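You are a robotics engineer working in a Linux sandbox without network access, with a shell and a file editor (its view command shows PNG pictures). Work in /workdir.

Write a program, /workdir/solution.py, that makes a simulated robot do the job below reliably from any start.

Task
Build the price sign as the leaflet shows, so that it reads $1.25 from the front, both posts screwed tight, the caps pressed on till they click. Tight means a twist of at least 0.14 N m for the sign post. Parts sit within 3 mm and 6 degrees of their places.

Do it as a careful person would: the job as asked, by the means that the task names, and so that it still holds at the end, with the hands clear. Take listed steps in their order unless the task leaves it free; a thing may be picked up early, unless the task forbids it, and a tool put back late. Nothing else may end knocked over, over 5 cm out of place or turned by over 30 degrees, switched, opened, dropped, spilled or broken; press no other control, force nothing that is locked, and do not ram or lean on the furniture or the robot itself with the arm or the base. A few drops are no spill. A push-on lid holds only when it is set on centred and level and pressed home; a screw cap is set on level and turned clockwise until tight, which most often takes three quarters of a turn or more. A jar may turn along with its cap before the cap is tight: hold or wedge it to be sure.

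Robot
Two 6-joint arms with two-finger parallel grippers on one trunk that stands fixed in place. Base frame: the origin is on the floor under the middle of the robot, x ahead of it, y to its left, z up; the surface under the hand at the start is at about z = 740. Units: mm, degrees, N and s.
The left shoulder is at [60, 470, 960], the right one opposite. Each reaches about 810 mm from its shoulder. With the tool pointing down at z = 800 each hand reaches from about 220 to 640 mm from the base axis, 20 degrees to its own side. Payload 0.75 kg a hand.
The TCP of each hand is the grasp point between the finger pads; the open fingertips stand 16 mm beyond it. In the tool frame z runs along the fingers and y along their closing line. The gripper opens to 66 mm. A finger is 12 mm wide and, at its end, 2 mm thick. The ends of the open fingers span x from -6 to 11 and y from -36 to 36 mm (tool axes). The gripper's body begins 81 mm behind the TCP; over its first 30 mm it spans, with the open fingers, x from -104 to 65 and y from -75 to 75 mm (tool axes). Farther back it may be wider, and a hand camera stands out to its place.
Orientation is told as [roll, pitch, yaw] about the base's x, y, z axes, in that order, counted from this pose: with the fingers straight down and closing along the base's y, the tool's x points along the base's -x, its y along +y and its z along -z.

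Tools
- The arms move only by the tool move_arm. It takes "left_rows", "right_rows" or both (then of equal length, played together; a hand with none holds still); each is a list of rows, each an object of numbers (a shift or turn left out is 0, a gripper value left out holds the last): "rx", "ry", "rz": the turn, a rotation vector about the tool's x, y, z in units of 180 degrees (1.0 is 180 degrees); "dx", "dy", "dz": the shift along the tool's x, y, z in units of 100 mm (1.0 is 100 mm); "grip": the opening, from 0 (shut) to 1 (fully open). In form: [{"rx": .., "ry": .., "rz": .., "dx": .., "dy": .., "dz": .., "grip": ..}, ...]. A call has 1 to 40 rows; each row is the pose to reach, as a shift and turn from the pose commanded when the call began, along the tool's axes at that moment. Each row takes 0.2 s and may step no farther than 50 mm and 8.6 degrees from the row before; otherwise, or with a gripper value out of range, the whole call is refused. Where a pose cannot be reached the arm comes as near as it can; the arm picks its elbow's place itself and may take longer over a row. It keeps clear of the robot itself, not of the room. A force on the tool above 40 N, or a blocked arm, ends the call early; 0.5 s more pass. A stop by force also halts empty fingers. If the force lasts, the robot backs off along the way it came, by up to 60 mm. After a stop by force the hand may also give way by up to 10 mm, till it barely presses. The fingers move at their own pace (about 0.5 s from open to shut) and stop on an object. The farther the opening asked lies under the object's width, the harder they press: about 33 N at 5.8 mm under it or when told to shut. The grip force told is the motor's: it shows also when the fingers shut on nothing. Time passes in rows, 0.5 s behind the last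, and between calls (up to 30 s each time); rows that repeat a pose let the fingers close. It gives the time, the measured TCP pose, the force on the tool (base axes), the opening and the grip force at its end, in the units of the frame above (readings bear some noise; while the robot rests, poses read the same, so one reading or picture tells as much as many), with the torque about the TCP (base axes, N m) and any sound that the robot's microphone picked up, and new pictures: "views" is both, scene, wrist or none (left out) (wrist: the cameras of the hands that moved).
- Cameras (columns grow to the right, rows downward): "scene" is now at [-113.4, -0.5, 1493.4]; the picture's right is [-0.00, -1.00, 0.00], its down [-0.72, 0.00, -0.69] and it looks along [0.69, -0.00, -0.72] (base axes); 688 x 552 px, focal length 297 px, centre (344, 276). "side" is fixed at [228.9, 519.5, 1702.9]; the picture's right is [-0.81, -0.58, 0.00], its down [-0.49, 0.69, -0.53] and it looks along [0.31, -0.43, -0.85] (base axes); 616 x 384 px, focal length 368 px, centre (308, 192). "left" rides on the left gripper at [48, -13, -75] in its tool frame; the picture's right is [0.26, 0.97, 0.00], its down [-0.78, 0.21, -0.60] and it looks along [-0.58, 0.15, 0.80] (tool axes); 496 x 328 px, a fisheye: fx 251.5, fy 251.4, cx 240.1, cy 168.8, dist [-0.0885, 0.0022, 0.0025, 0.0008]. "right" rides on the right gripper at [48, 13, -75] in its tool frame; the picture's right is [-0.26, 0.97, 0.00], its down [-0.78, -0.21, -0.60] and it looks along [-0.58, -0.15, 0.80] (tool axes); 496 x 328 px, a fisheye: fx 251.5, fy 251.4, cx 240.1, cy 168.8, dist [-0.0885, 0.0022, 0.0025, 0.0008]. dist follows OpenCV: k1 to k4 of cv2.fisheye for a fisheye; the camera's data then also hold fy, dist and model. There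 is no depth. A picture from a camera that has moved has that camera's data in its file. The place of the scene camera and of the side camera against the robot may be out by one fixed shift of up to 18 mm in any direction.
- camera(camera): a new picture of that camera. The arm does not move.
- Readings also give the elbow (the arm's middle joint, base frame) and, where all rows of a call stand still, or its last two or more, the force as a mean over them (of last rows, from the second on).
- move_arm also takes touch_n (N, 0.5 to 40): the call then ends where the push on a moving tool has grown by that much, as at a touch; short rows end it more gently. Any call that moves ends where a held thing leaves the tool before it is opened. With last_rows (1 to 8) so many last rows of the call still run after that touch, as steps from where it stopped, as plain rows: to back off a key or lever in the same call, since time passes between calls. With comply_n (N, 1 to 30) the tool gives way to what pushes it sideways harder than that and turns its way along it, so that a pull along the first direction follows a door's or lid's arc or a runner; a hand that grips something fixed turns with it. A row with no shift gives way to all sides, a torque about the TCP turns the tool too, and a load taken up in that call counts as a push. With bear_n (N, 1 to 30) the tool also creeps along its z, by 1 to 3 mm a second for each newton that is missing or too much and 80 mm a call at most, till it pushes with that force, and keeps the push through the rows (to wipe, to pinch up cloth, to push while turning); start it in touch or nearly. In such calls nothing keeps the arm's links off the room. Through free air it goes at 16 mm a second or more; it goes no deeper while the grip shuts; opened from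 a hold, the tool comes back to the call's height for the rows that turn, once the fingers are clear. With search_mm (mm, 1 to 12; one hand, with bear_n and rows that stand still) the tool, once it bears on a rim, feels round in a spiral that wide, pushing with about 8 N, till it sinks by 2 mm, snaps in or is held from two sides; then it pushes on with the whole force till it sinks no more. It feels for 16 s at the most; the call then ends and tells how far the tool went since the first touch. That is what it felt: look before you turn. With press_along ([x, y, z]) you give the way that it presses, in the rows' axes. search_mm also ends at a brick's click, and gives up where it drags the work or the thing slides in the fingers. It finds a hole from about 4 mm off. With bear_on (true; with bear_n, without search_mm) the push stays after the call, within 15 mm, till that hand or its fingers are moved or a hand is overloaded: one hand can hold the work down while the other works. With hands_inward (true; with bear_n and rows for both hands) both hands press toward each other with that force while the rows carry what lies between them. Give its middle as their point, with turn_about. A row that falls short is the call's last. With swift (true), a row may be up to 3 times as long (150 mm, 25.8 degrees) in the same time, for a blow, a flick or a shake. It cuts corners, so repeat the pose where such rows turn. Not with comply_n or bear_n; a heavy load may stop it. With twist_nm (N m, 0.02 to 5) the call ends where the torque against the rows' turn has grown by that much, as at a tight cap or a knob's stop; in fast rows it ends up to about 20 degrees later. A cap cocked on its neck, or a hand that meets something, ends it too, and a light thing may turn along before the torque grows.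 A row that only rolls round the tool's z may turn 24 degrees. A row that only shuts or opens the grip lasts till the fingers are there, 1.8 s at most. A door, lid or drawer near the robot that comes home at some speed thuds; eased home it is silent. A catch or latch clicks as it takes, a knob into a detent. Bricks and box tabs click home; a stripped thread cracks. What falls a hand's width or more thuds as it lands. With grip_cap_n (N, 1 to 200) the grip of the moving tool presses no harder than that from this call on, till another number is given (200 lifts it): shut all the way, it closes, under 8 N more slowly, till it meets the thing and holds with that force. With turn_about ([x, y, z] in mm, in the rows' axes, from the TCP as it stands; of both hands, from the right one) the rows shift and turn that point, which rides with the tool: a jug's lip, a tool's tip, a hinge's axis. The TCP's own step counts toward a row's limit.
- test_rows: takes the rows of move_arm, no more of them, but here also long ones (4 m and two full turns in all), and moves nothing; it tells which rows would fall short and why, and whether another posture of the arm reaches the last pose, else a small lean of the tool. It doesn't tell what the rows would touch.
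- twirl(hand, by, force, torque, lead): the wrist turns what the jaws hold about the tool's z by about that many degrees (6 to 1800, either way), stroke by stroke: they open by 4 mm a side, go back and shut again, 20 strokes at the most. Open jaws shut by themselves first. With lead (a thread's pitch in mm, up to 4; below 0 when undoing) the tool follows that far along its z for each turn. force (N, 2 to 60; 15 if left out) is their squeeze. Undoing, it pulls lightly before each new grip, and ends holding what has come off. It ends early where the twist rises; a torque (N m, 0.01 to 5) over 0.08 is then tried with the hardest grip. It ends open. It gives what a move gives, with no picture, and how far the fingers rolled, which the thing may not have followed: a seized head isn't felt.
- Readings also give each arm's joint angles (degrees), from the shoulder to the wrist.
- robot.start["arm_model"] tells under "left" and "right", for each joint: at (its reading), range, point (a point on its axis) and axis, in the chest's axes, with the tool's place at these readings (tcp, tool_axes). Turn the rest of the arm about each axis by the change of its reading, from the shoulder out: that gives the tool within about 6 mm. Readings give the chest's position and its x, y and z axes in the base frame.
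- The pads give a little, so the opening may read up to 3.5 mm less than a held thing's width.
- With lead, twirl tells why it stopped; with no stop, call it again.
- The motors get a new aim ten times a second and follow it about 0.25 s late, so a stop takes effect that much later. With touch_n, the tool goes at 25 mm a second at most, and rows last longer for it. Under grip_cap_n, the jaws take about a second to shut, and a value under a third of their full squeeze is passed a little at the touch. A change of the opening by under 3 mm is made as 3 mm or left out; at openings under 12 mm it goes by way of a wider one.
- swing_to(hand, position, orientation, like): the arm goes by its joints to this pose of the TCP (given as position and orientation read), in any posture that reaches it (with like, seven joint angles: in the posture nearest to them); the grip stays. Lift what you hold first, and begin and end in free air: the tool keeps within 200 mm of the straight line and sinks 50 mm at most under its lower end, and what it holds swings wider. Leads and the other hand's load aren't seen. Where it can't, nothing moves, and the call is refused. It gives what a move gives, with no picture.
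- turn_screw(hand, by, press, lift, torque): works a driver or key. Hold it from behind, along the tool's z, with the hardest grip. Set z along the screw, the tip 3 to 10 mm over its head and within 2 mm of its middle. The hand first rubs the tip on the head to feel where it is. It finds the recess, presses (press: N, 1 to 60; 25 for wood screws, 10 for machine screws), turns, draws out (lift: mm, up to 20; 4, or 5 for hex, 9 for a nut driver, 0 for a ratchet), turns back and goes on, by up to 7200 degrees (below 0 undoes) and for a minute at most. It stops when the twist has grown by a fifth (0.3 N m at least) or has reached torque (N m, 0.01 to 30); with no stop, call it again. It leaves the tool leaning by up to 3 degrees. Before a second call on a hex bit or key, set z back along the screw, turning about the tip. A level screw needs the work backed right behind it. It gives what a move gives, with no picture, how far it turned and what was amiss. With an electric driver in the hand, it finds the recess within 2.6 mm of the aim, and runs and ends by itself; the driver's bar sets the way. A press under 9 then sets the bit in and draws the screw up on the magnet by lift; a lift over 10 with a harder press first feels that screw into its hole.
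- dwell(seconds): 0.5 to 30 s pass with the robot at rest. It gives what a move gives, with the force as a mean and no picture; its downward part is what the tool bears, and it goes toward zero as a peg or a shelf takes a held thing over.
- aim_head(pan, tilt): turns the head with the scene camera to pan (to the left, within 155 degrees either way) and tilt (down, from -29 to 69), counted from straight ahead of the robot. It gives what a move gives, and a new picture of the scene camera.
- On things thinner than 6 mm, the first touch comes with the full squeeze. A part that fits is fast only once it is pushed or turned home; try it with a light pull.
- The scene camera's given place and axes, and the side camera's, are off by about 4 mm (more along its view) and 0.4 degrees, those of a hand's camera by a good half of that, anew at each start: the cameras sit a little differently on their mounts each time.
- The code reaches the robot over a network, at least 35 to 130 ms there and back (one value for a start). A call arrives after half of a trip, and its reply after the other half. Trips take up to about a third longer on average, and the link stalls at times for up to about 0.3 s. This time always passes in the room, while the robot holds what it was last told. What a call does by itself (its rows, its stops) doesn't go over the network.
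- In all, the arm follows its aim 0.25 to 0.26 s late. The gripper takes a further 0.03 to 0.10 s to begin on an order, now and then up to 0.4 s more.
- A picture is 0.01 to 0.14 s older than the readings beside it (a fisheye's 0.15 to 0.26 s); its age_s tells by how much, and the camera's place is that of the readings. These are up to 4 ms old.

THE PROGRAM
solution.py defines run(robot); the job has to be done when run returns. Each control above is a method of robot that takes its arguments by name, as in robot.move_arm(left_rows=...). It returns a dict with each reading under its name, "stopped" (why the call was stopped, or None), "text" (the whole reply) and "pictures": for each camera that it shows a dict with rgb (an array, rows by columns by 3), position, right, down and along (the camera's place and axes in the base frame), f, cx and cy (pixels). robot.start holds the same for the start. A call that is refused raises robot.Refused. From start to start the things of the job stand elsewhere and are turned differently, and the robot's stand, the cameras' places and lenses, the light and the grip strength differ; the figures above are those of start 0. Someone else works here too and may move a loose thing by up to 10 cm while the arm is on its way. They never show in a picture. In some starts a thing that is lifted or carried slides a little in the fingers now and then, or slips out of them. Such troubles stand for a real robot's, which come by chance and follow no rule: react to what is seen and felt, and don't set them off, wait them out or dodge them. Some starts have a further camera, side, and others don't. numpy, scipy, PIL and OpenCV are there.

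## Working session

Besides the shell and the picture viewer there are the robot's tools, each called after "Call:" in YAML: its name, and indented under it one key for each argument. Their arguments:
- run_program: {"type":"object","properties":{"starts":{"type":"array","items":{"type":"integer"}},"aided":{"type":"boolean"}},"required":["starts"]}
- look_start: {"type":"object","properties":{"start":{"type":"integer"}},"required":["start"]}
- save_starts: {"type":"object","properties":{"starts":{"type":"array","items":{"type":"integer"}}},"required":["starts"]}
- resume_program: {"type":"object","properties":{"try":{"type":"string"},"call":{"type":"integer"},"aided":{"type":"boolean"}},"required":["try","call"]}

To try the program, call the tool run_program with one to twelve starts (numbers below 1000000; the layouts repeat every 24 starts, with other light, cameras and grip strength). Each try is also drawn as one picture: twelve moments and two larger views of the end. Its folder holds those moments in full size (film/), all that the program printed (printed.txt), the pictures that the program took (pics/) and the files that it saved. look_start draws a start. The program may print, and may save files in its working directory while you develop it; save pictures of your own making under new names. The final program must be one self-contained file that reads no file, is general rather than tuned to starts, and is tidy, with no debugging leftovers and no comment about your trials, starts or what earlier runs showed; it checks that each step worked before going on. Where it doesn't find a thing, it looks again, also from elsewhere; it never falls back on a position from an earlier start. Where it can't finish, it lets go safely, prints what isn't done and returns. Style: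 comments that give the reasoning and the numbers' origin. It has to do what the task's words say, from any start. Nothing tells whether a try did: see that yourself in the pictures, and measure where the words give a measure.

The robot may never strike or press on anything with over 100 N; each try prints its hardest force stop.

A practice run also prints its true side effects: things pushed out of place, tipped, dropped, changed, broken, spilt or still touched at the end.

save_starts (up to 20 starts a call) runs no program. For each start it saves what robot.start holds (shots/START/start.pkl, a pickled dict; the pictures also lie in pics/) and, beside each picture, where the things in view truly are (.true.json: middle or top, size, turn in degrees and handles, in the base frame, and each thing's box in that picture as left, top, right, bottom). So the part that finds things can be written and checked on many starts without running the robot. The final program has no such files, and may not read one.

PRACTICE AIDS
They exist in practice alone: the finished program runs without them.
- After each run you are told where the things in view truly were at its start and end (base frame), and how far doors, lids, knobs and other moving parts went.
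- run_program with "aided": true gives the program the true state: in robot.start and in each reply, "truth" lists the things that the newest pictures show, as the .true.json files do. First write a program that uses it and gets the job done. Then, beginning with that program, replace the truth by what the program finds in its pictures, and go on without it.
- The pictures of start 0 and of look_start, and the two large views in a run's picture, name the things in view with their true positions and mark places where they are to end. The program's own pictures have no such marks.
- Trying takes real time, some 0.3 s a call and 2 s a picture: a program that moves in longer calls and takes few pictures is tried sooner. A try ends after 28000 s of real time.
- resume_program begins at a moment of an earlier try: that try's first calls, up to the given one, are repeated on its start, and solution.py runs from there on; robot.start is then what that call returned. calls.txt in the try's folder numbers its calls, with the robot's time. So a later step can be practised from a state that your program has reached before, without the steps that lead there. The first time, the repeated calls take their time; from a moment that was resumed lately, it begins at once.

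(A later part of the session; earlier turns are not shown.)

Call:
run_program:
  starts: [48,49,50,51,52,53,54,55,56,57,58,59]
  aided: true

```text
start 48: the program ran to its end; ended at 2402 s after 1997 calls; force stops 0; side effects: tile two is still touched; picture: runs/018_start48/film.png
truly, at the start (base frame, mm): sign base middle [586.0, 107.0, 755.0], turned -66.0 degrees; tile rail middle [343.0, 66.0, 750.0], turned 88.0 degrees; five tile middle [588.0, -112.0, 780.0], turned -90.0 degrees; dollar tile middle [588.0, -216.0, 780.0], turned -90.0 degrees; point tile middle [588.0, -268.0, 780.0], turned -90.0 degrees; two tile middle [653.0, -138.0, 812.0], turned -90.0 degrees; one tile middle [653.0, -242.0, 812.0], turned -90.0 degrees; grooved rail middle [499.0, -236.0, 751.0], turned -95.0 degrees; red header card middle [660.0, 370.0, 786.0], turned -90.0 degrees; white foot card middle [616.0, 370.0, 767.0], turned -90.0 degrees; sign post middle [408.0, 303.0, 813.0], turned 87.0 degrees; sign post middle [424.0, 236.0, 813.0], turned 82.0 degrees; post cap middle [432.0, 460.0, 751.0], turned 56.0 degrees; post cap middle [532.0, 443.0, 751.0], turned -45.0 degrees; divider middle [513.0, -585.0, 773.0], turned 0.0 degrees; divider middle [513.0, -545.0, 773.0], turned 0.0 degrees
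truly, at the end (base frame, mm): sign base middle [350.0, 148.0, 755.0], turned -28.0 degrees; tile rail middle [354.0, 153.0, 806.0], turned 152.0 degrees; five tile middle [588.0, -112.0, 780.0], turned -90.0 degrees; dollar tile middle [288.0, 187.0, 838.0], turned -28.0 degrees; point tile middle [353.0, 153.0, 838.0], turned -28.0 degrees; two tile middle [386.0, 138.0, 858.0], turned -27.0 degrees; one tile middle [324.0, 169.0, 838.0], turned -28.0 degrees; grooved rail middle [298.0, -28.0, 751.0], turned 104.0 degrees; red header card middle [660.0, 370.0, 786.0], turned -90.0 degrees; white foot card middle [616.0, 370.0, 767.0], turned -90.0 degrees; sign post middle [254.0, 206.0, 829.0], turned -140.0 degrees; sign post middle [453.0, 102.0, 829.0], turned -165.0 degrees; post cap middle [432.0, 460.0, 751.0], turned 56.0 degrees; post cap middle [532.0, 443.0, 751.0], turned -45.0 degrees; three tile middle [588.0, -164.0, 780.0], turned -90.0 degrees; seven tile middle [653.0, -190.0, 812.0], turned -90.0 degrees
t=2401.9 bringing the base within reach: the base is not where it was; bringing the base within reach: the base is not where it was; the tile '.': the point tile does not go in; the tile '.': the point tile does not go in; EXC TimeUp()

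start 49: the program ran to its end; ended at 2402 s after 2104 calls; force stops 0; side effects: none; picture: runs/018_start49/film.png
truly, at the start (base frame, mm): sign base middle [616.0, 59.0, 755.0], turned -105.0 degrees; tile rail middle [317.0, -144.0, 750.0], turned 94.0 degrees; five tile middle [588.0, -162.0, 780.0], turned -90.0 degrees; dollar tile middle [588.0, -266.0, 780.0], turned -90.0 degrees; point tile middle [588.0, -318.0, 780.0], turned -90.0 degrees; two tile middle [653.0, -188.0, 812.0], turned -90.0 degrees; one tile middle [653.0, -292.0, 812.0], turned -90.0 degrees; grooved rail middle [432.0, -286.0, 751.0], turned -101.0 degrees; red header card middle [660.0, 320.0, 786.0], turned -90.0 degrees; white foot card middle [616.0, 320.0, 767.0], turned -90.0 degrees; sign post middle [493.0, 161.0, 813.0], turned 108.0 degrees; sign post middle [374.0, 307.0, 813.0], turned 69.0 degrees; post cap middle [406.0, 364.0, 751.0], turned 60.0 degrees; post cap middle [468.0, 394.0, 751.0], turned 18.0 degrees; three tile middle [588.0, -214.0, 780.0], turned -90.0 degrees; seven tile middle [653.0, -240.0, 812.0], turned -90.0 degrees
truly, at the end (base frame, mm): sign base middle [361.0, 141.0, 755.0], turned -36.0 degrees; tile rail middle [366.0, 146.0, 806.0], turned -36.0 degrees; five tile middle [588.0, -162.0, 780.0], turned -90.0 degrees; dollar tile middle [306.0, 189.0, 838.0], turned -36.0 degrees; point tile middle [364.0, 145.0, 838.0], turned -36.0 degrees; two tile middle [653.0, -188.0, 812.0], turned -90.0 degrees; one tile middle [338.0, 165.0, 838.0], turned -36.0 degrees; grooved rail middle [295.0, -22.0, 751.0], turned 105.0 degrees; red header card middle [660.0, 320.0, 786.0], turned -90.0 degrees; white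 foot card middle [616.0, 320.0, 767.0], turned -90.0 degrees; sign post middle [275.0, 213.0, 829.0], turned -113.0 degrees; sign post middle [456.0, 81.0, 829.0], turned -105.0 degrees; post cap middle [406.0, 364.0, 751.0], turned 60.0 degrees; post cap middle [468.0, 394.0, 751.0], turned 18.0 degrees; seven tile middle [653.0, -240.0, 812.0], turned -90.0 degrees; three tile middle [588.0, -214.0, 780.0], turned -90.0 degrees
t=2401.5 the tile '$': the tile does not go in; the tile '$': the tile does not go in; the tile '$': the tile does not go in; EXC TimeUp()

start 50: the program ran to its end; ended at 2400 s after 1938 calls; force stops 1, the hardest at 40 N; side effects: sign header is still touched; picture: runs/018_start50/film.png
truly, at the start (base frame, mm): sign base middle [494.0, 33.0, 755.0], turned 108.0 degrees; tile rail middle [512.0, -294.0, 750.0], turned 79.0 degrees; five tile middle [588.0, -162.0, 780.0], turned -90.0 degrees; dollar tile middle [588.0, -266.0, 780.0], turned -90.0 degrees; point tile middle [588.0, -318.0, 780.0], turned -90.0 degrees; two tile middle [653.0, -188.0, 812.0], turned -90.0 degrees; one tile middle [653.0, -292.0, 812.0], turned -90.0 degrees; grooved rail middle [320.0, -207.0, 751.0], turned -64.0 degrees; red header card middle [660.0, 320.0, 786.0], turned -90.0 degrees; white foot card middle [616.0, 320.0, 767.0], turned -90.0 degrees; sign post middle [379.0, 220.0, 813.0], turned 115.0 degrees; sign post middle [520.0, 215.0, 813.0], turned 78.0 degrees; post cap middle [509.0, 312.0, 751.0], turned -102.0 degrees; post cap middle [499.0, 412.0, 751.0], turned 70.0 degrees; divider middle [513.0, -635.0, 773.0], turned 0.0 degrees; divider middle [513.0, -595.0, 773.0], turned 0.0 degrees
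truly, at the end (base frame, mm): sign base middle [349.0, 119.0, 755.0], turned -15.0 degrees; tile rail middle [350.0, 126.0, 806.0], turned -15.0 degrees; five tile middle [421.0, 107.0, 838.0], turned -15.0 degrees; dollar tile middle [279.0, 146.0, 838.0], turned -15.0 degrees; point tile middle [350.0, 126.0, 838.0], turned -15.0 degrees; two tile middle [382.0, 118.0, 838.0], turned -16.0 degrees; one tile middle [318.0, 135.0, 838.0], turned -15.0 degrees; grooved rail middle [351.0, 126.0, 880.0], turned 165.0 degrees; red header card middle [350.0, 117.0, 931.0], turned -15.0 degrees; white foot card middle [616.0, 320.0, 767.0], turned -90.0 degrees; sign post middle [459.0, 97.0, 829.0], turned -102.0 degrees; sign post middle [243.0, 156.0, 829.0], turned -171.0 degrees; post cap middle [459.0, 97.0, 903.0], turned -114.0 degrees; post cap middle [243.0, 156.0, 903.0], turned 24.0 degrees
t=2400.1 the tile '5': the tile ran into something; the tile '5': the tile ran into something; EXC TimeUp()

start 51: the program ran to its end; ended at 2401 s after 2051 calls; force stops 0; side effects: tile five is still touched; picture: runs/018_start51/film.png
truly, at the start (base frame, mm): sign base middle [571.0, 64.0, 755.0], turned 73.0 degrees; tile rail middle [338.0, -89.0, 750.0], turned 103.0 degrees; five tile middle [588.0, -162.0, 780.0], turned -90.0 degrees; dollar tile middle [588.0, -266.0, 780.0], turned -90.0 degrees; point tile middle [588.0, -318.0, 780.0], turned -90.0 degrees; two tile middle [653.0, -188.0, 812.0], turned -90.0 degrees; one tile middle [653.0, -292.0, 812.0], turned -90.0 degrees; grooved rail middle [435.0, -165.0, 751.0], turned -88.0 degrees; red header card middle [660.0, 320.0, 786.0], turned -90.0 degrees; white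 foot card middle [616.0, 320.0, 767.0], turned -90.0 degrees; sign post middle [580.0, 288.0, 813.0], turned 58.0 degrees; sign post middle [577.0, 350.0, 813.0], turned 68.0 degrees; post cap middle [466.0, 349.0, 751.0], turned -140.0 degrees; post cap middle [542.0, 495.0, 751.0], turned 93.0 degrees; divider middle [513.0, -635.0, 773.0], turned 0.0 degrees; divider middle [513.0, -595.0, 773.0], turned 0.0 degrees
truly, at the end (base frame, mm): sign base middle [357.0, 128.0, 755.0], turned -33.0 degrees; tile rail middle [360.0, 134.0, 806.0], turned 147.0 degrees; five tile middle [424.0, 95.0, 860.0], turned -32.0 degrees; dollar tile middle [298.0, 174.0, 838.0], turned -32.0 degrees; point tile middle [360.0, 134.0, 838.0], turned -33.0 degrees; two tile middle [388.0, 116.0, 838.0], turned -33.0 degrees; one tile middle [332.0, 152.0, 838.0], turned -32.0 degrees; grooved rail middle [297.0, -29.0, 751.0], turned 105.0 degrees; red header card middle [660.0, 320.0, 786.0], turned -90.0 degrees; white foot card middle [616.0, 320.0, 767.0], turned -90.0 degrees; sign post middle [455.0, 74.0, 829.0], turned -129.0 degrees; sign post middle [267.0, 195.0, 829.0], turned 171.0 degrees; post cap middle [466.0, 349.0, 751.0], turned -140.0 degrees; post cap middle [542.0, 495.0, 751.0], turned 93.0 degrees; three tile middle [588.0, -214.0, 780.0], turned -90.0 degrees; seven tile middle [653.0, -240.0, 812.0], turned -90.0 degrees
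t=2400.9 bringing the base within reach: something is no longer where it was; the tile '.': the point tile does not go in; the tile '5': the tile does not go in; EXC TimeUp()

start 52: the program ran to its end; ended at 2248 s after 1779 calls; force stops 6, the hardest at 40 N; side effects: none; picture: runs/018_start52/film.png
truly, at the start (base frame, mm): sign base middle [579.0, 113.0, 755.0], turned -13.0 degrees; tile rail middle [381.0, 118.0, 750.0], turned 97.0 degrees; five tile middle [588.0, -162.0, 780.0], turned -90.0 degrees; dollar tile middle [588.0, -266.0, 780.0], turned -90.0 degrees; point tile middle [588.0, -318.0, 780.0], turned -90.0 degrees; two tile middle [653.0, -188.0, 812.0], turned -90.0 degrees; one tile middle [653.0, -292.0, 812.0], turned -90.0 degrees; grooved rail middle [367.0, -316.0, 751.0], turned -122.0 degrees; red header card middle [660.0, 320.0, 786.0], turned -90.0 degrees; white foot card middle [616.0, 320.0, 767.0], turned -90.0 degrees; sign post middle [521.0, 245.0, 813.0], turned 110.0 degrees; sign post middle [468.0, 251.0, 813.0], turned 111.0 degrees; post cap middle [526.0, 291.0, 751.0], turned 115.0 degrees; post cap middle [519.0, 351.0, 751.0], turned 98.0 degrees; divider middle [513.0, -635.0, 773.0], turned 0.0 degrees; divider middle [513.0, -595.0, 773.0], turned 0.0 degrees
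truly, at the end (base frame, mm): sign base middle [357.0, 165.0, 755.0], turned -23.0 degrees; tile rail middle [359.0, 172.0, 806.0], turned 157.0 degrees; five tile middle [427.0, 142.0, 838.0], turned -23.0 degrees; dollar tile middle [290.0, 201.0, 838.0], turned -23.0 degrees; point tile middle [359.0, 172.0, 838.0], turned -23.0 degrees; two tile middle [389.0, 159.0, 838.0], turned -23.0 degrees; one tile middle [328.0, 185.0, 838.0], turned -23.0 degrees; grooved rail middle [360.0, 172.0, 880.0], turned -23.0 degrees; red header card middle [360.0, 172.0, 921.0], turned -23.0 degrees; white foot card middle [344.0, 135.0, 767.0], turned -23.0 degrees; sign post middle [257.0, 216.0, 829.0], turned -33.0 degrees; sign post middle [462.0, 128.0, 829.0], turned -97.0 degrees; post cap middle [462.0, 128.0, 903.0], turned 121.0 degrees; post cap middle [257.0, 216.0, 903.0], turned 44.0 degrees; divider middle [513.0, -515.0, 773.0], turned 0.0 degrees; divider middle [513.0, -555.0, 773.0], turned 0.0 degrees
t=2247.7

start 53: the program ran to its end; ended at 2401 s after 1953 calls; force stops 3, the hardest at 40 N; side effects: tile two is still touched; picture: runs/018_start53/film.png
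truly, at the start (base frame, mm): sign base middle [355.0, 120.0, 755.0], turned 75.0 degrees; tile rail middle [473.0, -226.0, 750.0], turned -96.0 degrees; five tile middle [588.0, -162.0, 780.0], turned -90.0 degrees; dollar tile middle [588.0, -266.0, 780.0], turned -90.0 degrees; point tile middle [588.0, -318.0, 780.0], turned -90.0 degrees; two tile middle [653.0, -188.0, 812.0], turned -90.0 degrees; one tile middle [653.0, -292.0, 812.0], turned -90.0 degrees; grooved rail middle [355.0, -161.0, 751.0], turned -58.0 degrees; red header card middle [660.0, 320.0, 786.0], turned -90.0 degrees; white foot card middle [616.0, 320.0, 767.0], turned -90.0 degrees; sign post middle [508.0, 223.0, 813.0], turned 93.0 degrees; sign post middle [382.0, 321.0, 813.0], turned 122.0 degrees; post cap middle [449.0, 378.0, 751.0], turned -173.0 degrees; post cap middle [558.0, 441.0, 751.0], turned 121.0 degrees; divider middle [513.0, -635.0, 773.0], turned 0.0 degrees; divider middle [513.0, -595.0, 773.0], turned 0.0 degrees
truly, at the end (base frame, mm): sign base middle [370.0, 142.0, 755.0], turned -15.0 degrees; tile rail middle [372.0, 149.0, 806.0], turned 165.0 degrees; five tile middle [588.0, -162.0, 780.0], turned -90.0 degrees; dollar tile middle [301.0, 167.0, 838.0], turned -15.0 degrees; point tile middle [372.0, 148.0, 838.0], turned -15.0 degrees; two tile middle [407.0, 140.0, 865.0], turned -14.0 degrees; one tile middle [340.0, 157.0, 838.0], turned -15.0 degrees; grooved rail middle [307.0, -19.0, 751.0], turned 120.0 degrees; red header card middle [660.0, 320.0, 786.0], turned -90.0 degrees; white foot card middle [616.0, 320.0, 767.0], turned -90.0 degrees; sign post middle [480.0, 120.0, 829.0], turned -117.0 degrees; sign post middle [263.0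, 178.0, 829.0], turned -106.0 degrees; post cap middle [449.0, 378.0, 751.0], turned -173.0 degrees; three tile middle [588.0, -214.0, 780.0], turned -90.0 degrees; price sign leaflet middle [829.0, 123.0, 873.0], turned -82.0 degrees
t=2400.9 the tile '2': the tile does not go in; EXC TimeUp()

start 54: the program ran to its end; ended at 2401 s after 1982 calls; force stops 0; side effects: sign header is still touched; picture: runs/018_start54/film.png
truly, at the start (base frame, mm): sign base middle [402.0, 177.0, 755.0], turned -27.0 degrees; tile rail middle [374.0, -11.0, 750.0], turned -9.0 degrees; five tile middle [588.0, -62.0, 780.0], turned -90.0 degrees; dollar tile middle [588.0, -166.0, 780.0], turned -90.0 degrees; point tile middle [588.0, -218.0, 780.0], turned -90.0 degrees; two tile middle [653.0, -88.0, 812.0], turned -90.0 degrees; one tile middle [653.0, -192.0, 812.0], turned -90.0 degrees; grooved rail middle [636.0, 136.0, 751.0], turned -88.0 degrees; red header card middle [660.0, 420.0, 786.0], turned -90.0 degrees; white foot card middle [616.0, 420.0, 767.0], turned -90.0 degrees; sign post middle [558.0, 341.0, 813.0], turned 103.0 degrees; sign post middle [460.0, 410.0, 813.0], turned 124.0 degrees; post cap middle [360.0, 371.0, 751.0], turned 77.0 degrees; post cap middle [482.0, 539.0, 751.0], turned 49.0 degrees; divider middle [513.0, -535.0, 773.0], turned 0.0 degrees; divider middle [513.0, -495.0, 773.0], turned 0.0 degrees
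truly, at the end (base frame, mm): sign base middle [340.0, 145.0, 755.0], turned -26.0 degrees; tile rail middle [343.0, 152.0, 806.0], turned -26.0 degrees; five tile middle [409.0, 119.0, 838.0], turned -25.0 degrees; dollar tile middle [276.0, 183.0, 838.0], turned -26.0 degrees; point tile middle [342.0, 151.0, 838.0], turned -26.0 degrees; two tile middle [372.0, 137.0, 838.0], turned -26.0 degrees; one tile middle [312.0, 166.0, 838.0], turned -26.0 degrees; grooved rail middle [343.0, 152.0, 880.0], turned -26.0 degrees; red header card middle [335.0, 146.0, 941.0], turned -25.0 degrees; white foot card middle [616.0, 420.0, 767.0], turned -90.0 degrees; sign post middle [242.0, 201.0, 829.0], turned -122.0 degrees; sign post middle [444.0, 104.0, 829.0], turned -114.0 degrees; post cap middle [444.0, 104.0, 903.0], turned 81.0 degrees; post cap middle [242.0, 201.0, 903.0], turned -7.0 degrees; three tile middle [588.0, -114.0, 780.0], turned -90.0 degrees
t=2400.9 the tile '.': the point tile does not go in; EXC TimeUp()

start 55: the program ran to its end; ended at 2401 s after 1942 calls; force stops 0; side effects: tile two is still touched; picture: runs/018_start55/film.png
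truly, at the start (base frame, mm): sign base middle [482.0, 86.0, 755.0], turned 41.0 degrees; tile rail middle [495.0, -221.0, 750.0], turned -73.0 degrees; five tile middle [588.0, -162.0, 780.0], turned -90.0 degrees; dollar tile middle [588.0, -266.0, 780.0], turned -90.0 degrees; point tile middle [588.0, -318.0, 780.0], turned -90.0 degrees; two tile middle [653.0, -188.0, 812.0], turned -90.0 degrees; one tile middle [653.0, -292.0, 812.0], turned -90.0 degrees; grooved rail middle [352.0, -173.0, 751.0], turned 110.0 degrees; red header card middle [660.0, 320.0, 786.0], turned -90.0 degrees; white foot card middle [616.0, 320.0, 767.0], turned -90.0 degrees; sign post middle [555.0, 256.0, 813.0], turned 82.0 degrees; sign post middle [491.0, 286.0, 813.0], turned 61.0 degrees; post cap middle [552.0, 401.0, 751.0], turned -69.0 degrees; post cap middle [530.0, 462.0, 751.0], turned 153.0 degrees; divider middle [513.0, -635.0, 773.0], turned 0.0 degrees; divider middle [513.0, -595.0, 773.0], turned 0.0 degrees
truly, at the end (base frame, mm): sign base middle [358.0, 128.0, 755.0], turned -21.0 degrees; tile rail middle [361.0, 135.0, 806.0], turned -21.0 degrees; five tile middle [588.0, -162.0, 780.0], turned -90.0 degrees; dollar tile middle [292.0, 161.0, 838.0], turned -21.0 degrees; point tile middle [361.0, 135.0, 838.0], turned -21.0 degrees; two tile middle [394.0, 123.0, 862.0], turned -19.0 degrees; one tile middle [330.0, 146.0, 838.0], turned -20.0 degrees; grooved rail middle [301.0, -37.0, 751.0], turned -59.0 degrees; red header card middle [660.0, 320.0, 786.0], turned -90.0 degrees; white foot card middle [616.0, 320.0, 767.0], turned -90.0 degrees; sign post middle [256.0, 174.0, 829.0], turned -149.0 degrees; sign post middle [466.0,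 95.0, 829.0], turned -154.0 degrees; post cap middle [552.0, 401.0, 751.0], turned -69.0 degrees; three tile middle [588.0, -214.0, 780.0], turned -90.0 degrees; seven tile middle [653.0, -240.0, 812.0], turned -90.0 degrees
t=2400.9 the tile rail: the tile rail is not where it was; bringing the grooved rail within reach: the grooved rail has slipped out; bringing the grooved rail within reach: the right arm was stopped: stopped in row 8 (right; the tile '.': the point tile does not go in; the tile '.': the point tile does not go in; EXC TimeUp()

start 56: the program ran to its end; ended at 1117 s after 818 calls; force stops 0; side effects: none; picture: runs/018_start56/film.png
truly, at the start (base frame, mm): sign base middle [476.0, 70.0, 755.0], turned 166.0 degrees; tile rail middle [377.0, -228.0, 750.0], turned -104.0 degrees; five tile middle [588.0, -162.0, 780.0], turned -90.0 degrees; dollar tile middle [588.0, -266.0, 780.0], turned -90.0 degrees; point tile middle [588.0, -318.0, 780.0], turned -90.0 degrees; two tile middle [653.0, -188.0, 812.0], turned -90.0 degrees; one tile middle [653.0, -292.0, 812.0], turned -90.0 degrees; grooved rail middle [456.0, -73.0, 751.0], turned 0.0 degrees; red header card middle [660.0, 320.0, 786.0], turned -90.0 degrees; white foot card middle [616.0, 320.0, 767.0], turned -90.0 degrees; sign post middle [567.0, 294.0, 813.0], turned 112.0 degrees; sign post middle [503.0, 254.0, 813.0], turned 79.0 degrees; post cap middle [374.0, 243.0, 751.0], turned 81.0 degrees; post cap middle [450.0, 463.0, 751.0], turned 124.0 degrees; divider middle [513.0, -635.0, 773.0], turned 0.0 degrees; divider middle [513.0, -595.0, 773.0], turned 0.0 degrees
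truly, at the end (base frame, mm): sign base middle [355.0, 159.0, 755.0], turned -25.0 degrees; tile rail middle [357.0, 166.0, 806.0], turned -24.0 degrees; five tile middle [588.0, -162.0, 780.0], turned -90.0 degrees; dollar tile middle [290.0, 196.0, 838.0], turned -24.0 degrees; point tile middle [344.0, 2.0, 776.0], turned -89.0 degrees; two tile middle [653.0, -188.0, 812.0], turned -90.0 degrees; one tile middle [327.0, 180.0, 838.0], turned -24.0 degrees; grooved rail middle [304.0, -19.0, 751.0], turned -75.0 degrees; red header card middle [660.0, 320.0, 786.0], turned -90.0 degrees; white foot card middle [616.0, 320.0, 767.0], turned -90.0 degrees; sign post middle [256.0, 212.0, 829.0], turned -115.0 degrees; sign post middle [459.0, 119.0, 829.0], turned -134.0 degrees; post cap middle [374.0, 243.0, 751.0], turned 81.0 degrees; post cap middle [450.0, 463.0, 751.0], turned 124.0 degrees; divider middle [513.0, -515.0, 773.0], turned 0.0 degrees; divider middle [513.0, -555.0, 773.0], turned 0.0 degrees
t=1116.9 the tile '.': a straight move is out of reach; the tile '.': a pose is out of the right arm's reach; the tile '.': a pose is out of the right arm's reach; the tile '.': a pose is out of the right arm's reach; FAILED the tile '.'

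start 57: the program ran to its end; ended at 2402 s after 2066 calls; force stops 0; side effects: sign foot is still touched; picture: runs/018_start57/film.png
truly, at the start (base frame, mm): sign base middle [355.0, 28.0, 755.0], turned -82.0 degrees; tile rail middle [507.0, 61.0, 750.0], turned 101.0 degrees; five tile middle [588.0, -162.0, 780.0], turned -90.0 degrees; dollar tile middle [588.0, -266.0, 780.0], turned -90.0 degrees; point tile middle [588.0, -318.0, 780.0], turned -90.0 degrees; two tile middle [653.0, -188.0, 812.0], turned -90.0 degrees; one tile middle [653.0, -292.0, 812.0], turned -90.0 degrees; grooved rail middle [417.0, -326.0, 751.0], turned 7.0 degrees; red header card middle [660.0, 320.0, 786.0], turned -90.0 degrees; white foot card middle [616.0, 320.0, 767.0], turned -90.0 degrees; sign post middle [586.0, 112.0, 813.0], turned 80.0 degrees; sign post middle [487.0, 324.0, 813.0], turned 91.0 degrees; post cap middle [561.0, 298.0, 751.0], turned 54.0 degrees; post cap middle [437.0, 474.0, 751.0], turned -50.0 degrees; divider middle [513.0, -635.0, 773.0], turned 0.0 degrees; divider middle [513.0, -595.0, 773.0], turned 0.0 degrees
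truly, at the end (base frame, mm): sign base middle [356.0, 132.0, 755.0], turned -33.0 degrees; tile rail middle [360.0, 138.0, 806.0], turned 147.0 degrees; five tile middle [422.0, 98.0, 838.0], turned -33.0 degrees; dollar tile middle [297.0, 178.0, 838.0], turned -33.0 degrees; point tile middle [360.0, 138.0, 838.0], turned -33.0 degrees; two tile middle [387.0, 120.0, 838.0], turned -33.0 degrees; one tile middle [331.0, 156.0, 838.0], turned -33.0 degrees; grooved rail middle [360.0, 138.0, 880.0], turned -33.0 degrees; red header card middle [358.0, 136.0, 921.0], turned -33.0 degrees; white foot card middle [336.0, 98.0, 782.0], turned -33.0 degrees; sign post middle [454.0, 78.0, 829.0], turned -77.0 degrees; sign post middle [266.0, 200.0, 829.0], turned -131.0 degrees; post cap middle [454.0, 78.0, 903.0], turned 47.0 degrees; post cap middle [266.0, 200.0, 903.0], turned -114.0 degrees; three tile middle [588.0, -214.0, 780.0], turned -90.0 degrees; seven tile middle [653.0, -240.0, 812.0], turned -90.0 degrees
t=2401.5 the tile '$': the tile does not go in; the header card: the header card does not sit in its place; the foot card: no grip on the foot card suits; EXC TimeUp()

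start 58: the program ran to its end; ended at 1906 s after 1541 calls; force stops 0; side effects: none; picture: runs/018_start58/film.png
truly, at the start (base frame, mm): sign base middle [427.0, 147.0, 755.0], turned 3.0 degrees; tile rail middle [381.0, -97.0, 750.0], turned 134.0 degrees; five tile middle [588.0, -112.0, 780.0], turned -90.0 degrees; dollar tile middle [588.0, -216.0, 780.0], turned -90.0 degrees; point tile middle [588.0, -268.0, 780.0], turned -90.0 degrees; two tile middle [653.0, -138.0, 812.0], turned -90.0 degrees; one tile middle [653.0, -242.0, 812.0], turned -90.0 degrees; grooved rail middle [512.0, -204.0, 751.0], turned -92.0 degrees; red header card middle [660.0, 370.0, 786.0], turned -90.0 degrees; white foot card middle [616.0, 370.0, 767.0], turned -90.0 degrees; sign post middle [427.0, 318.0, 813.0], turned 126.0 degrees; sign post middle [350.0, 290.0, 813.0], turned 97.0 degrees; post cap middle [471.0, 385.0, 751.0], turned 94.0 degrees; post cap middle [443.0, 469.0, 751.0], turned 173.0 degrees; divider middle [513.0, -585.0, 773.0], turned 0.0 degrees; divider middle [513.0, -545.0, 773.0], turned 0.0 degrees
truly, at the end (base frame, mm): sign base middle [348.0, 115.0, 755.0], turned -17.0 degrees; tile rail middle [350.0, 122.0, 806.0], turned 163.0 degrees; five tile middle [421.0, 101.0, 838.0], turned -17.0 degrees; dollar tile middle [279.0, 144.0, 838.0], turned -16.0 degrees; point tile middle [349.0, 122.0, 838.0], turned -17.0 degrees; two tile middle [381.0, 113.0, 838.0], turned -17.0 degrees; one tile middle [318.0, 132.0, 838.0], turned -17.0 degrees; grooved rail middle [351.0, 123.0, 880.0], turned 163.0 degrees; red header card middle [350.0, 124.0, 921.0], turned -17.0 degrees; white foot card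 middle [339.0, 84.0, 767.0], turned -17.0 degrees; sign post middle [244.0, 156.0, 829.0], turned -105.0 degrees; sign post middle [458.0, 89.0, 829.0], turned 140.0 degrees; post cap middle [458.0, 89.0, 903.0], turned 48.0 degrees; post cap middle [244.0, 156.0, 903.0], turned 122.0 degrees; divider middle [513.0, -465.0, 773.0], turned 0.0 degrees; divider middle [513.0, -505.0, 773.0], turned 0.0 degrees
t=1905.9

start 59: the program ran to its end; ended at 2400 s after 1964 calls; force stops 0; side effects: tile five is still touched; picture: runs/018_start59/film.png
truly, at the start (base frame, mm): sign base middle [467.0, 108.0, 755.0], turned 177.0 degrees; tile rail middle [603.0, -18.0, 750.0], turned 11.0 degrees; five tile middle [588.0, -112.0, 780.0], turned -90.0 degrees; dollar tile middle [588.0, -216.0, 780.0], turned -90.0 degrees; point tile middle [588.0, -268.0, 780.0], turned -90.0 degrees; two tile middle [653.0, -138.0, 812.0], turned -90.0 degrees; one tile middle [653.0, -242.0, 812.0], turned -90.0 degrees; grooved rail middle [410.0, -189.0, 751.0], turned 91.0 degrees; red header card middle [660.0, 370.0, 786.0], turned -90.0 degrees; white foot card middle [616.0, 370.0, 767.0], turned -90.0 degrees; sign post middle [545.0, 226.0, 813.0], turned 118.0 degrees; sign post middle [413.0, 275.0, 813.0], turned 104.0 degrees; post cap middle [462.0, 454.0, 751.0], turned 118.0 degrees; post cap middle [496.0, 535.0, 751.0], turned -140.0 degrees; divider middle [513.0, -585.0, 773.0], turned 0.0 degrees; divider middle [513.0, -545.0, 773.0], turned 0.0 degrees
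truly, at the end (base frame, mm): sign base middle [380.0, 155.0, 755.0], turned -25.0 degrees; tile rail middle [384.0, 162.0, 806.0], turned 155.0 degrees; five tile middle [454.0, 132.0, 866.0], turned -24.0 degrees; dollar tile middle [317.0, 192.0, 838.0], turned -25.0 degrees; point tile middle [384.0, 162.0, 838.0], turned -25.0 degrees; two tile middle [413.0, 146.0, 838.0], turned -25.0 degrees; one tile middle [354.0, 176.0, 838.0], turned -25.0 degrees; grooved rail middle [312.0, -16.0, 751.0], turned 89.0 degrees; red header card middle [660.0, 370.0, 786.0], turned -90.0 degrees; white foot card middle [616.0, 370.0, 767.0], turned -90.0 degrees; sign post middle [282.0, 210.0, 829.0], turned -113.0 degrees; sign post middle [485.0, 114.0, 829.0], turned 153.0 degrees; post cap middle [462.0, 454.0, 751.0], turned 118.0 degrees; post cap middle [496.0, 535.0, 751.0], turned -140.0 degrees; three tile middle [588.0, -164.0, 780.0], turned -90.0 degrees; seven tile middle [653.0, -190.0, 812.0], turned -90.0 degrees
t=2400.3 the tile '.': the point tile does not go in; the tile '2': the tile does not go in; EXC TimeUp()
```

```bash
cd /workdir; cat /tmp/mockall.txt; ls runs | tail -13
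```

```text
24
017_start41
018_start48
018_start49
018_start50
018_start51
018_start52
018_start53
018_start54
018_start55
018_start56
018_start57
018_start58
018_start59
```

```bash
cd /workdir; cat st.py; cat lg.py; for s in 48 49 50 51 52 53 54 55 56 57 58 59; do echo -n "$s: "; grep -E "^== " runs/018_start$s/log.txt | sed -E 's/.* t=([0-9]+).*/\1/' | tr '\n' ' '; echo; done; grep -E "^== " runs/018_start58/log.txt
```

```text
# st.py run: tries per entry, troubles, step times
import sys,re,glob,collections
import numpy as np
T=collections.defaultdict(list); dur=collections.defaultdict(list)
for d in sorted(glob.glob(f'runs/{int(sys.argv[1]):03d}_*')):
    s=d.split('start')[1]; cur=None; last=None
    for l in open(d+'/log.txt'):
        m=re.match(r' >enter #\d+ t=\S+ \w+ (.*) (\S+) \S+$',l)
        if m: cur=[s,0]; T[m[1]+' '+m[2][:4]].append(cur)
        if l.startswith('     check_hold'): cur[1]+=1
        m=re.match(r'== (.*) #\d+ t=(\S+)',l)
        if m:
            if last: dur[last[0]].append(float(m[2])-last[1])
            last=(m[1],float(m[2]))
for k,v in T.items(): print(k,len(v),'retries:',' '.join(f'{s}:{n//2}' for s,n in v if n!=2))
print('; '.join(f'{k[-14:]} {np.median(v):.0f}/{max(v):.0f}' for k,v in dur.items()))
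# lg.py run start from [to] [-l looks] [-m moves] [-xREGEX drop] [-kREGEX keep]
import sys,re,glob
a=[x for x in sys.argv[1:] if x[0]!='-']; o=[x for x in sys.argv[1:] if x[0]=='-']
on=False
for l in open(f'runs/{int(a[0]):03d}_start{a[1]}/log.txt'):
    l=l.rstrip()
    if l.startswith('=='):
        if on and (len(a)<4 or a[3] in l): break
        on=on or a[2] in l
    if not on: continue
    l=re.sub(r'stops so far: \d+(, the hardest at \d+ N)?( / )?','',l); l=re.sub(r'np\.float64|array|\'','',l); l=re.sub(r' +',' ',l).replace('; the commanded pose is now the measured one','').replace('( ','(').replace('[ ','[').replace(' ,',',')
    if re.match(r' #\d+ .* (\{\}|\{hand: \w+\}) .*\|\s*$',l) and '-m' not in o: continue
    if 'look #' in l and '-l' not in o: continue
    if re.match(r' [<>](relax|anchor)',l) and '-r' not in o: continue
    if any(x[1]=='x' and re.search(x[2:],l) for x in o): continue
    if any(x[1]=='k' for x in o) and not any(x[1]=='k' and re.search(x[2:],l) for x in o): continue
    print(l[:230])
48: 0 50 234 403 642 668 692 816 856 1123 1320 2309 
49: 0 44 186 352 511 537 560 667 704 2224 2289 2390 
50: 0 55 222 385 552 579 606 789 830 1263 1456 1522 1599 1986 2171 2231 2288 
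51: 0 41 181 351 487 516 545 636 675 867 1183 1686 1797 
52: 0 37 128 335 504 536 565 663 699 787 898 980 1457 1810 1971 2048 2119 2181 2241 
53: 0 37 183 384 527 559 587 797 837 1068 1481 1567 
54: 0 49 102 266 406 434 480 581 622 733 894 1628 1701 1975 2059 2126 2185 
55: 0 41 110 361 533 562 590 827 962 1044 1148 2284 
56: 0 39 283 458 600 628 654 767 801 935 1005 1094 
57: 0 44 198 391 534 562 591 768 803 1298 1357 1427 1558 1770 1957 2030 2081 2356 
58: 0 43 77 245 388 420 445 605 641 762 841 982 1350 1512 1593 1705 1764 1837 1898 
59: 0 44 196 354 498 529 558 721 755 827 960 1710 2269 
== finding the parts #0 t=0 cpu=1
== bringing the base within reach #24 t=43.1 cpu=22
== screwing on the right post #47 t=77.0 cpu=24
== screwing on the left post #151 t=245.2 cpu=74
== tightening the right post #254 t=388.9 cpu=88
== tightening the left post #271 t=420.6 cpu=91
== the tile rail #287 t=445.5 cpu=93
== bringing the grooved rail within reach #404 t=605.7 cpu=113
== the tile '$' #427 t=641.3 cpu=116
== the tile '1' #536 t=762.9 cpu=130
== the tile '.' #598 t=841.2 cpu=137
== the tile '2' #720 t=982.6 cpu=150
== the tile '5' #1063 t=1350.8 cpu=184
== the grooved rail #1214 t=1512.7 cpu=204
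== the right cap #1281 t=1593.1 cpu=214
== the left cap #1386 t=1705.8 cpu=227
== the header card #1439 t=1764.6 cpu=232
== the foot card #1492 t=1837.3 cpu=243
== finish #1539 t=1898.6
```

```bash
cd /workdir && python lg.py 18 58 "tile '2'" -l | head -120
```

```text
== the tile 2 #720 t=982.6 cpu=150
 >take #720 t=982.6 (right, tile, ([0., 0., 66.]), 90, 38, est [651.6 -144.2 811.8] true@720 [653.0, -138.0, 812.0] yaw -90.0 tilt 0)
 look #723 r: rack 0.98/238 d1.5, tile 1.00/14 d0.1, tile 1.00/84 d0.5, tile 0.96/105 d0.3
 look #726 r: rack 0.98/229 d0.7, tile 0.95/23 d0.1, tile 1.00/89 d0.3, tile 0.96/107 d0.2
 <clasp #731 t=998.2 (tile, 34.9, 33.2)
 look #734 r: rack 0.96/169 d0.5, tile* 0.99/105 d1.3, tile 0.95/116 d0.5
 <take #734 t=1001.0 (34.9, [0.30 -0.11 1.38 0.38 0.64 -0.61])
 <watch #737 t=1013.5 (([-64.57, 63.47, 129.94]), ([0.41, -0.41, -0.82]))
 look #739 r: Trail 0.91/73 d1.2, tile* 0.98/103 d3.0, pt 0.72/21 d0.9, post 0.83/81 d0.7, post 0.53/23 d0.3
 look #740 l: base 0.98/39 d2.0, stand 0.99/68 d1.3, Trail 0.86/155 d0.1, Grail 0.94/132 d1.0, foot 0.99/40 d0.2, tile 0.75/36 d0.4, tile* 0.88/100 d0.4, pt 0.99/54 d0.5, post 0.83/79 d0.1, tile 0.71/68 d0.7
 >enter #743 t=1020.3 right tile 14.0 6
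 look #745 r: Trail 0.87/168 d1.1, tile 0.94/88 d0.9, tile* 0.97/103 d0.4, tile 0.81/107 d0.2, pt 0.84/87 d0.3, post 0.91/34 d0.2, post 0.85/103 d0.6, base 1.00/16 d0.1
 look #746 l: base 0.89/38 d0.1, stand 0.99/71 d0.3, Trail 0.79/141 d0.2, Grail 0.94/139 d0.1, foot 0.99/39 d0.1, tile 0.74/41 d0.3, tile* 0.85/57 d0.6, tile 0.78/68 d0.5, post 0.91/75 d0.1, pt 0.62/56 d0.1
 check_hold #746 [-1.78 -1.37 20.53 -0.25 4.04 -0.50] sd [0.18 0.18 0.15] F [-0.7, -1.2, 2.2] w 34.8
 creep #747 [-0.50 1.24 21.49 0.39 3.41 -0.27] sd F [5.8, 7.3, -0.7] w 34.8
 creep #748 [-0.73 1.34 21.58 0.38 3.33 -0.33] sd F [4.9, 7.6, -2.0] w 34.8
 creep #749 [-0.74 1.34 21.78 0.38 3.33 -0.22] sd F [3.8, 4.6, -0.9] w 34.8
 creep #750 [-1.23 1.56 21.86 0.37 3.26 -0.18] sd F [1.0, 0.1, -2.3] w 34.8
 creep #751 [-1.14 1.74 22.05 0.45 3.09 0.01] sd F [2.2, 2.1, -1.4] w 34.8
 <line_up #751 t=1027.6 3.59
 look #753 r: base 1.00/15 d0.2, Trail 0.82/165 d0.5, tile 0.86/86 d0.2, tile* 0.99/102 d0.5, tile 0.87/99 d0.1, pt 0.85/84 d0.2, post 0.82/28 d0.2, post 0.81/111 d0.2
 look #754 l: base 0.95/42 d0.1, stand 0.95/73 d0.2, Trail 0.79/139 d0.2, Grail 0.96/140 d0.1, foot 0.97/40 d0.1, tile 0.73/42 d0.3, tile* 0.88/72 d0.7, tile 0.78/72 d0.4, pt 0.79/53 d0.1, post 0.86/79 d0.0
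 check_hold #754 [-1.37 2.02 22.36 0.68 3.17 -0.13] sd [0.17 0.16 0.15] F [0.4, 3.3, -1.6] w 34.8
 creep #755 [0.14 2.02 22.69 0.78 3.15 0.01] sd F [6.3, 9.8, -0.5] w 34.8
 creep #756 [0.17 1.96 22.20 0.79 3.22 -0.13] sd F [7.8, 11.8, -0.8] w 34.8
 creep #757 [-0.36 0.56 21.90 0.48 3.18 0.11] sd F [1.7, 2.6, -2.3] w 34.8
 creep #758 [-1.90 0.91 21.91 0.49 3.32 0.04] sd F [-3.9, -4.8, -3.8] w 34.8
 creep #759 [0.85 3.47 23.84 1.16 3.02 -0.01] sd F [7.3, 11.6, -0.7] w 34.8
 <line_up #759 t=1034.4 0.44
 >lower #759 t=1034.4 16.5
 creep #760 [1.04 1.93 19.09 0.76 2.91 0.16] sd F [-5.5, -8.7, -0.5] w 34.8
 creep #761 [-0.02 1.23 18.33 0.58 3.16 0.15] sd F [8.2, 12.4, -0.8] w 34.8
 creep #762 [-2.24 -1.16 17.41 0.01 3.58 0.05] sd F [1.8, 1.4, -2.1] w 34.8
 creep #763 [-0.31 2.86 19.38 0.88 3.18 -0.07] sd F [6.7, 10.1, 0.7] w 34.8
 creep #764 [-0.23 -0.40 18.31 0.31 3.56 -0.04] sd F [-1.0, -1.5, -3.1] w 34.8
 creep #765 [-0.19 0.91 18.74 0.49 3.31 -0.02] sd F [4.0, 5.9, -1.4] w 34.8
 <line_up #765 t=1041.4 1.72
 >lower #765 t=1041.4 11.0
 creep #766 [-0.98 -0.45 15.20 0.10 3.42 0.03] sd F [-5.0, -5.0, 1.7] w 34.8
 creep #767 [2.77 -1.52 15.24 0.01 3.43 -0.17] sd F [3.5, 5.2, -0.8] w 34.8
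 >lower #767 t=1044.8 8.0
 creep #768 [3.05 -0.92 15.33 0.19 3.28 0.23] sd F [-5.8, -8.6, 2.2] w 34.8
 look #770 r: base 1.00/15 d0.3, Trail 0.83/171 d0.4, tile 0.81/98 d0.5, tile* 0.97/101 d0.4, tile 0.87/116 d0.2, pt 0.77/97 d0.1, post 0.84/25 d0.2, post 0.79/109 d0.3
 look #771 l: base 0.93/39 d0.1, stand 0.97/71 d0.0, Trail 0.83/143 d0.3, Grail 0.97/135 d0.0, foot 1.00/40 d0.0, tile* 0.74/70 d0.5, tile 0.78/70 d0.4, post 0.86/75 d0.0, tile 0.67/46 d0.3, pt 0.69/62 d0.1
 check_hold #771 [3.37 -0.67 15.21 0.37 3.27 -0.10] sd [0.18 0.17 0.15] F [-4.4, -7.1, 3.1] w 34.8
 >lower #771 t=1047.3 21.0
 creep #772 [4.73 0.81 24.68 1.17 2.97 -0.16] sd F [8.0, 13.3, -2.2] w 34.8
 >lower #772 t=1050.6 21.0
 creep #773 [4.18 0.76 24.59 1.17 2.97 0.07] sd F [-0.2, -0.2, 2.0] w 34.8
 look #775 r: Trail 0.84/157 d0.8, tile 0.86/89 d0.7, tile* 0.99/102 d0.3, tile 0.82/100 d0.2, pt 0.73/88 d0.1, post 0.73/26 d0.2, post 0.82/112 d0.3
 look #776 l: base 0.91/39 d0.0, stand 0.99/69 d0.1, Trail 0.82/141 d0.2, Grail 0.97/136 d0.0, foot 0.99/40 d0.1, tile 0.74/43 d0.2, tile* 0.81/76 d0.5, tile 0.77/69 d0.3, pt 0.77/59 d0.0, post 0.81/74 d0.0
 check_hold #776 [4.03 0.82 24.17 1.14 2.93 0.08] sd [0.18 0.16 0.15] F [-0.3, -0.5, 3.0] w 34.8
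 slide #777 [-1.44 -1.81 19.97 -0.30 4.06 -0.09] sd F [-8.0, -12.8, -0.6] w 34.8
 creep #778 [-0.81 2.54 22.83 0.56 3.67 0.11] sd F [6.4, 10.3, -0.6] w 34.8
 creep #779 [0.90 2.65 22.82 0.73 3.36 0.39] sd F [6.5, 9.0, -0.7] w 34.8
 creep #780 [-0.97 1.20 22.19 0.37 3.77 0.29] sd F [4.4, 5.6, -2.6] w 34.8
 creep #781 [-1.39 1.22 22.39 0.38 3.84 0.25] sd F [-0.3, -1.4, -2.9] w 34.8
 creep #782 [-0.97 3.53 23.76 0.96 3.65 0.35] sd F [3.5, 5.4, -1.4] w 34.8
 <line_up #782 t=1060.6 3.97
 look #784 r: Trail 0.85/152 d1.3, tile 0.93/82 d1.3, tile* 0.99/101 d0.3, tile 0.84/96 d0.2, pt 0.74/84 d0.1, post 0.88/26 d0.1, post 0.78/113 d0.4
 look #785 l: base 0.93/39 d0.0, stand 0.96/71 d0.1, Trail 0.79/136 d0.2, Grail 0.97/135 d0.0, foot 0.99/39 d0.0, tile 0.76/43 d0.2, tile* 0.95/77 d0.6, tile 0.78/72 d0.3, pt 0.76/58 d0.0, post 0.78/74 d0.0
 check_hold #785 [-0.96 3.59 24.00 0.99 3.73 0.26] sd [0.16 0.16 0.15] F [3.1, 5.3, -1.0] w 34.8
 creep #786 [-2.17 1.31 23.05 0.43 4.21 0.05] sd F [-0.5, -1.1, -3.2] w 34.8
 creep #787 [0.68 0.55 23.14 0.40 3.91 0.11] sd F [-2.7, -1.6, -3.5] w 34.8
 creep #788 [0.60 3.82 24.74 1.07 3.69 0.01] sd F [6.5, 9.7, -1.6] w 34.8
 creep #789 [-0.79 2.32 24.16 0.67 3.81 0.26] sd F [1.5, 1.8, -2.5] w 34.8
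 <line_up #789 t=1066.2 1.72
 look #791 r: base 1.00/13 d0.2, Trail 0.83/161 d0.4, tile 0.98/66 d0.3, tile* 0.98/101 d0.3, tile 0.85/96 d0.1, pt 0.76/86 d0.1, post 0.81/32 d0.2, post 0.87/113 d0.3
 look #792 l: base 0.94/39 d0.0, stand 0.97/69 d0.0, Trail 0.81/134 d0.2, Grail 0.96/134 d0.0, foot 0.99/39 d0.0, tile 0.74/44 d0.1, tile* 0.90/74 d0.6, tile 0.79/71 d0.3, pt 0.76/55 d0.0, post 0.85/75 d0.0
 check_hold #792 [-1.08 2.45 24.37 0.72 3.83 0.28] sd [0.16 0.16 0.14] F [4.4, 5.3, -1.5] w 34.8
 creep #793 [-0.30 2.05 24.82 0.74 3.91 0.48] sd F [1.1, 2.2, -1.6] w 34.8
 creep #794 [-0.32 2.35 24.93 0.76 4.03 0.23] sd F [-1.0, -1.0, -2.9] w 34.8
 creep #795 [-0.66 2.46 25.12 0.76 4.03 0.23] sd F [4.5, 6.7, -1.8] w 34.8
 <line_up #795 t=1071.1 0.32
 >lower #795 t=1071.1 16.5
 creep #796 [-1.06 0.70 18.21 0.17 4.09 0.42] sd F [-6.8, -10.4, 0.5] w 34.8
 creep #797 [-1.38 0.45 18.24 0.08 4.26 0.44] sd F [-1.1, -0.1, -3.4] w 34.8
 creep #798 [-1.95 1.84 19.56 0.41 4.47 0.23] sd F [2.9, 4.3, -1.0] w 34.8
 creep #799 [-0.87 0.06 19.00 0.11 4.50 0.33] sd F [-0.9, -0.5, -3.4] w 34.8
 creep #800 [-0.48 -0.43 19.00 0.00 4.44 0.36] sd F [-0.5, -2.2, -2.7] w 34.8
 creep #801 [-0.51 2.08 20.41 0.48 4.23 0.26] sd F [4.4, 5.2, -1.1] w 34.8
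 <line_up #801 t=1078.3 0.4
 >lower #801 t=1078.3 11.0
 creep #802 [-1.73 0.34 14.20 -0.09 4.52 0.22] sd F [-5.2, -8.0, 0.5] w 34.8
 creep #803 [1.75 -0.83 14.63 -0.18 4.45 -0.05] sd F [-3.4, -4.7, -2.9] w 34.8
 >lower #803 t=1081.8 8.0
 creep #804 [1.26 -0.88 14.35 -0.18 4.46 0.27] sd F [-3.0, -4.4, 4.9] w 34.8
 look #806 r: base 1.00/16 d0.1, Trail 0.84/168 d0.4, tile 0.85/105 d0.5, tile* 0.95/94 d0.5, tile 0.82/110 d0.1, pt 0.73/101 d0.1, post 0.70/27 d0.2, post 0.80/104 d0.2
 look #807 l: base 0.94/40 d0.1, stand 0.97/71 d0.1, Trail 0.82/137 d0.3, Grail 0.96/136 d0.1, foot 0.99/40 d0.0, tile* 0.85/63 d0.5, tile 0.77/70 d0.3, pt 0.71/57 d0.0, post 0.88/77 d0.0, tile 0.64/42 d0.1
 check_hold #807 [1.34 -0.73 14.15 -0.12 4.45 0.09] sd [0.18 0.19 0.15] F [-3.4, -3.7, 4.2] w 34.8
 >lower #807 t=1084.5 21.0
 creep #808 [1.45 0.29 21.30 0.26 4.34 0.47] sd F [5.2, 8.7, -3.9] w 34.8
 >lower #808 t=1087.8 21.0
 creep #809 [0.49 -0.30 22.31 0.15 4.28 0.82] sd F [-6.5, -9.2, -0.1] w 34.8
 look #811 r: base 1.00/15 d0.1, Trail 0.87/155 d0.2, tile 0.88/91 d0.3, tile* 0.97/103 d0.3, tile 0.79/108 d0.1, pt 0.73/92 d0.1, post 0.87/40 d0.2, post 0.77/115 d0.2
 look #812 l: base 0.94/41 d0.0, stand 0.96/71 d0.1, Trail 0.83/131 d0.1, Grail 0.94/137 d0.1, foot 0.99/40 d0.0, tile 0.75/42 d0.1, tile* 0.79/68 d0.5, tile 0.77/70 d0.3, pt 0.73/56 d0.1, post 0.87/77 d0.0
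 check_hold #812 [0.49 -0.23 22.39 0.18 4.29 0.76] sd [0.18 0.17 0.15] F [-6.9, -8.1, -0.7] w 34.8
 creep #813 [1.16 2.77 25.52 0.78 4.20 0.50] sd F [3.4, 5.6, -1.6] w 34.8
 creep #814 [-0.20 3.07 25.61 0.78 4.20 0.60] sd F [7.6, 9.8, -1.1] w 34.8
 creep #815 [-0.53 0.39 24.49 0.21 4.47 0.39] sd F [-0.8, 0.1, -3.2] w 34.8
 creep #816 [-0.12 2.11 25.46 0.60 4.36 0.45] sd F [4.1, 5.7, -2.0] w 34.8
 creep #817 [-0.12 2.11 25.66 0.60 4.36 0.45] sd F [-0.4, -1.1, -3.3] w 34.8
 <line_up #817 t=1097.4 2.92
 look #819 r: Trail 0.86/153 d1.1, tile 0.97/60 d1.0, tile* 0.98/102 d0.3, tile 0.83/92 d0.2, pt 0.73/85 d0.1, post 0.75/30 d0.2, post 0.84/117 d0.3
 look #820 l: base 0.97/38 d0.0, stand 0.96/70 d0.1, Trail 0.80/128 d0.1, Grail 0.94/135 d0.1, foot 0.99/39 d0.0, tile 0.74/42 d0.1, tile* 0.89/76 d0.6, tile 0.78/68 d0.2, pt 0.79/56 d0.1, post 0.86/76 d0.0
 check_hold #820 [-0.23 2.24 25.97 0.50 4.38 0.35] sd [0.16 0.16 0.15] F [-0.2, -0.7, -2.2] w 34.8
 creep #821 [-0.30 2.58 26.48 0.60 4.37 0.46] sd F [0.9, -0.3, -2.5] w 34.8
 creep #822 [-0.32 2.64 26.76 0.59 4.30 0.50] sd F [-0.4, 1.1, -2.7] w 34.8
 creep #823 [-0.21 2.82 27.06 0.69 4.29 0.51] sd F [-0.3, 1.6, -1.9] w 34.8
 <line_up #823 t=1102.1 0.55
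 >lower #823 t=1102.1 16.5
 creep #824 [-0.62 2.37 22.00 0.40 4.32 0.71] sd F [-0.7, -2.2, 2.7] w 34.8
 creep #825 [0.49 0.51 22.32 -0.09 4.51 0.43] sd F [1.4, 2.3, -0.6] w 34.8
 creep #826 [-0.22 1.42 23.12 0.20 4.42 0.80] sd F [0.6, 1.4, -1.5] w 34.8
 creep #827 [-0.19 1.90 23.51 0.30 4.40 0.70] sd F [2.4, 3.5, -1.2] w 34.8
 creep #828 [-0.36 1.90 23.84 0.33 4.62 0.49] sd F [1.5, 2.9, -1.9] w 34.8
 creep #829 [-0.15 1.97 24.03 0.33 4.62 0.39] sd F [0.2, 0.0, -3.9] w 34.8
 <line_up #829 t=1109.5 0.92
 >lower #829 t=1109.5 11.0
 creep #830 [-1.55 0.66 16.60 -0.17 4.69 0.88] sd F [-0.3, -0.6, 2.2] w 34.8Traceback (most recent call last):
  File "/workdir/lg.py", line 17, in <module>
    print(l[:230])
    ~~~~~^^^^^^^^^
BrokenPipeError: [Errno 32] Broken pipe
```

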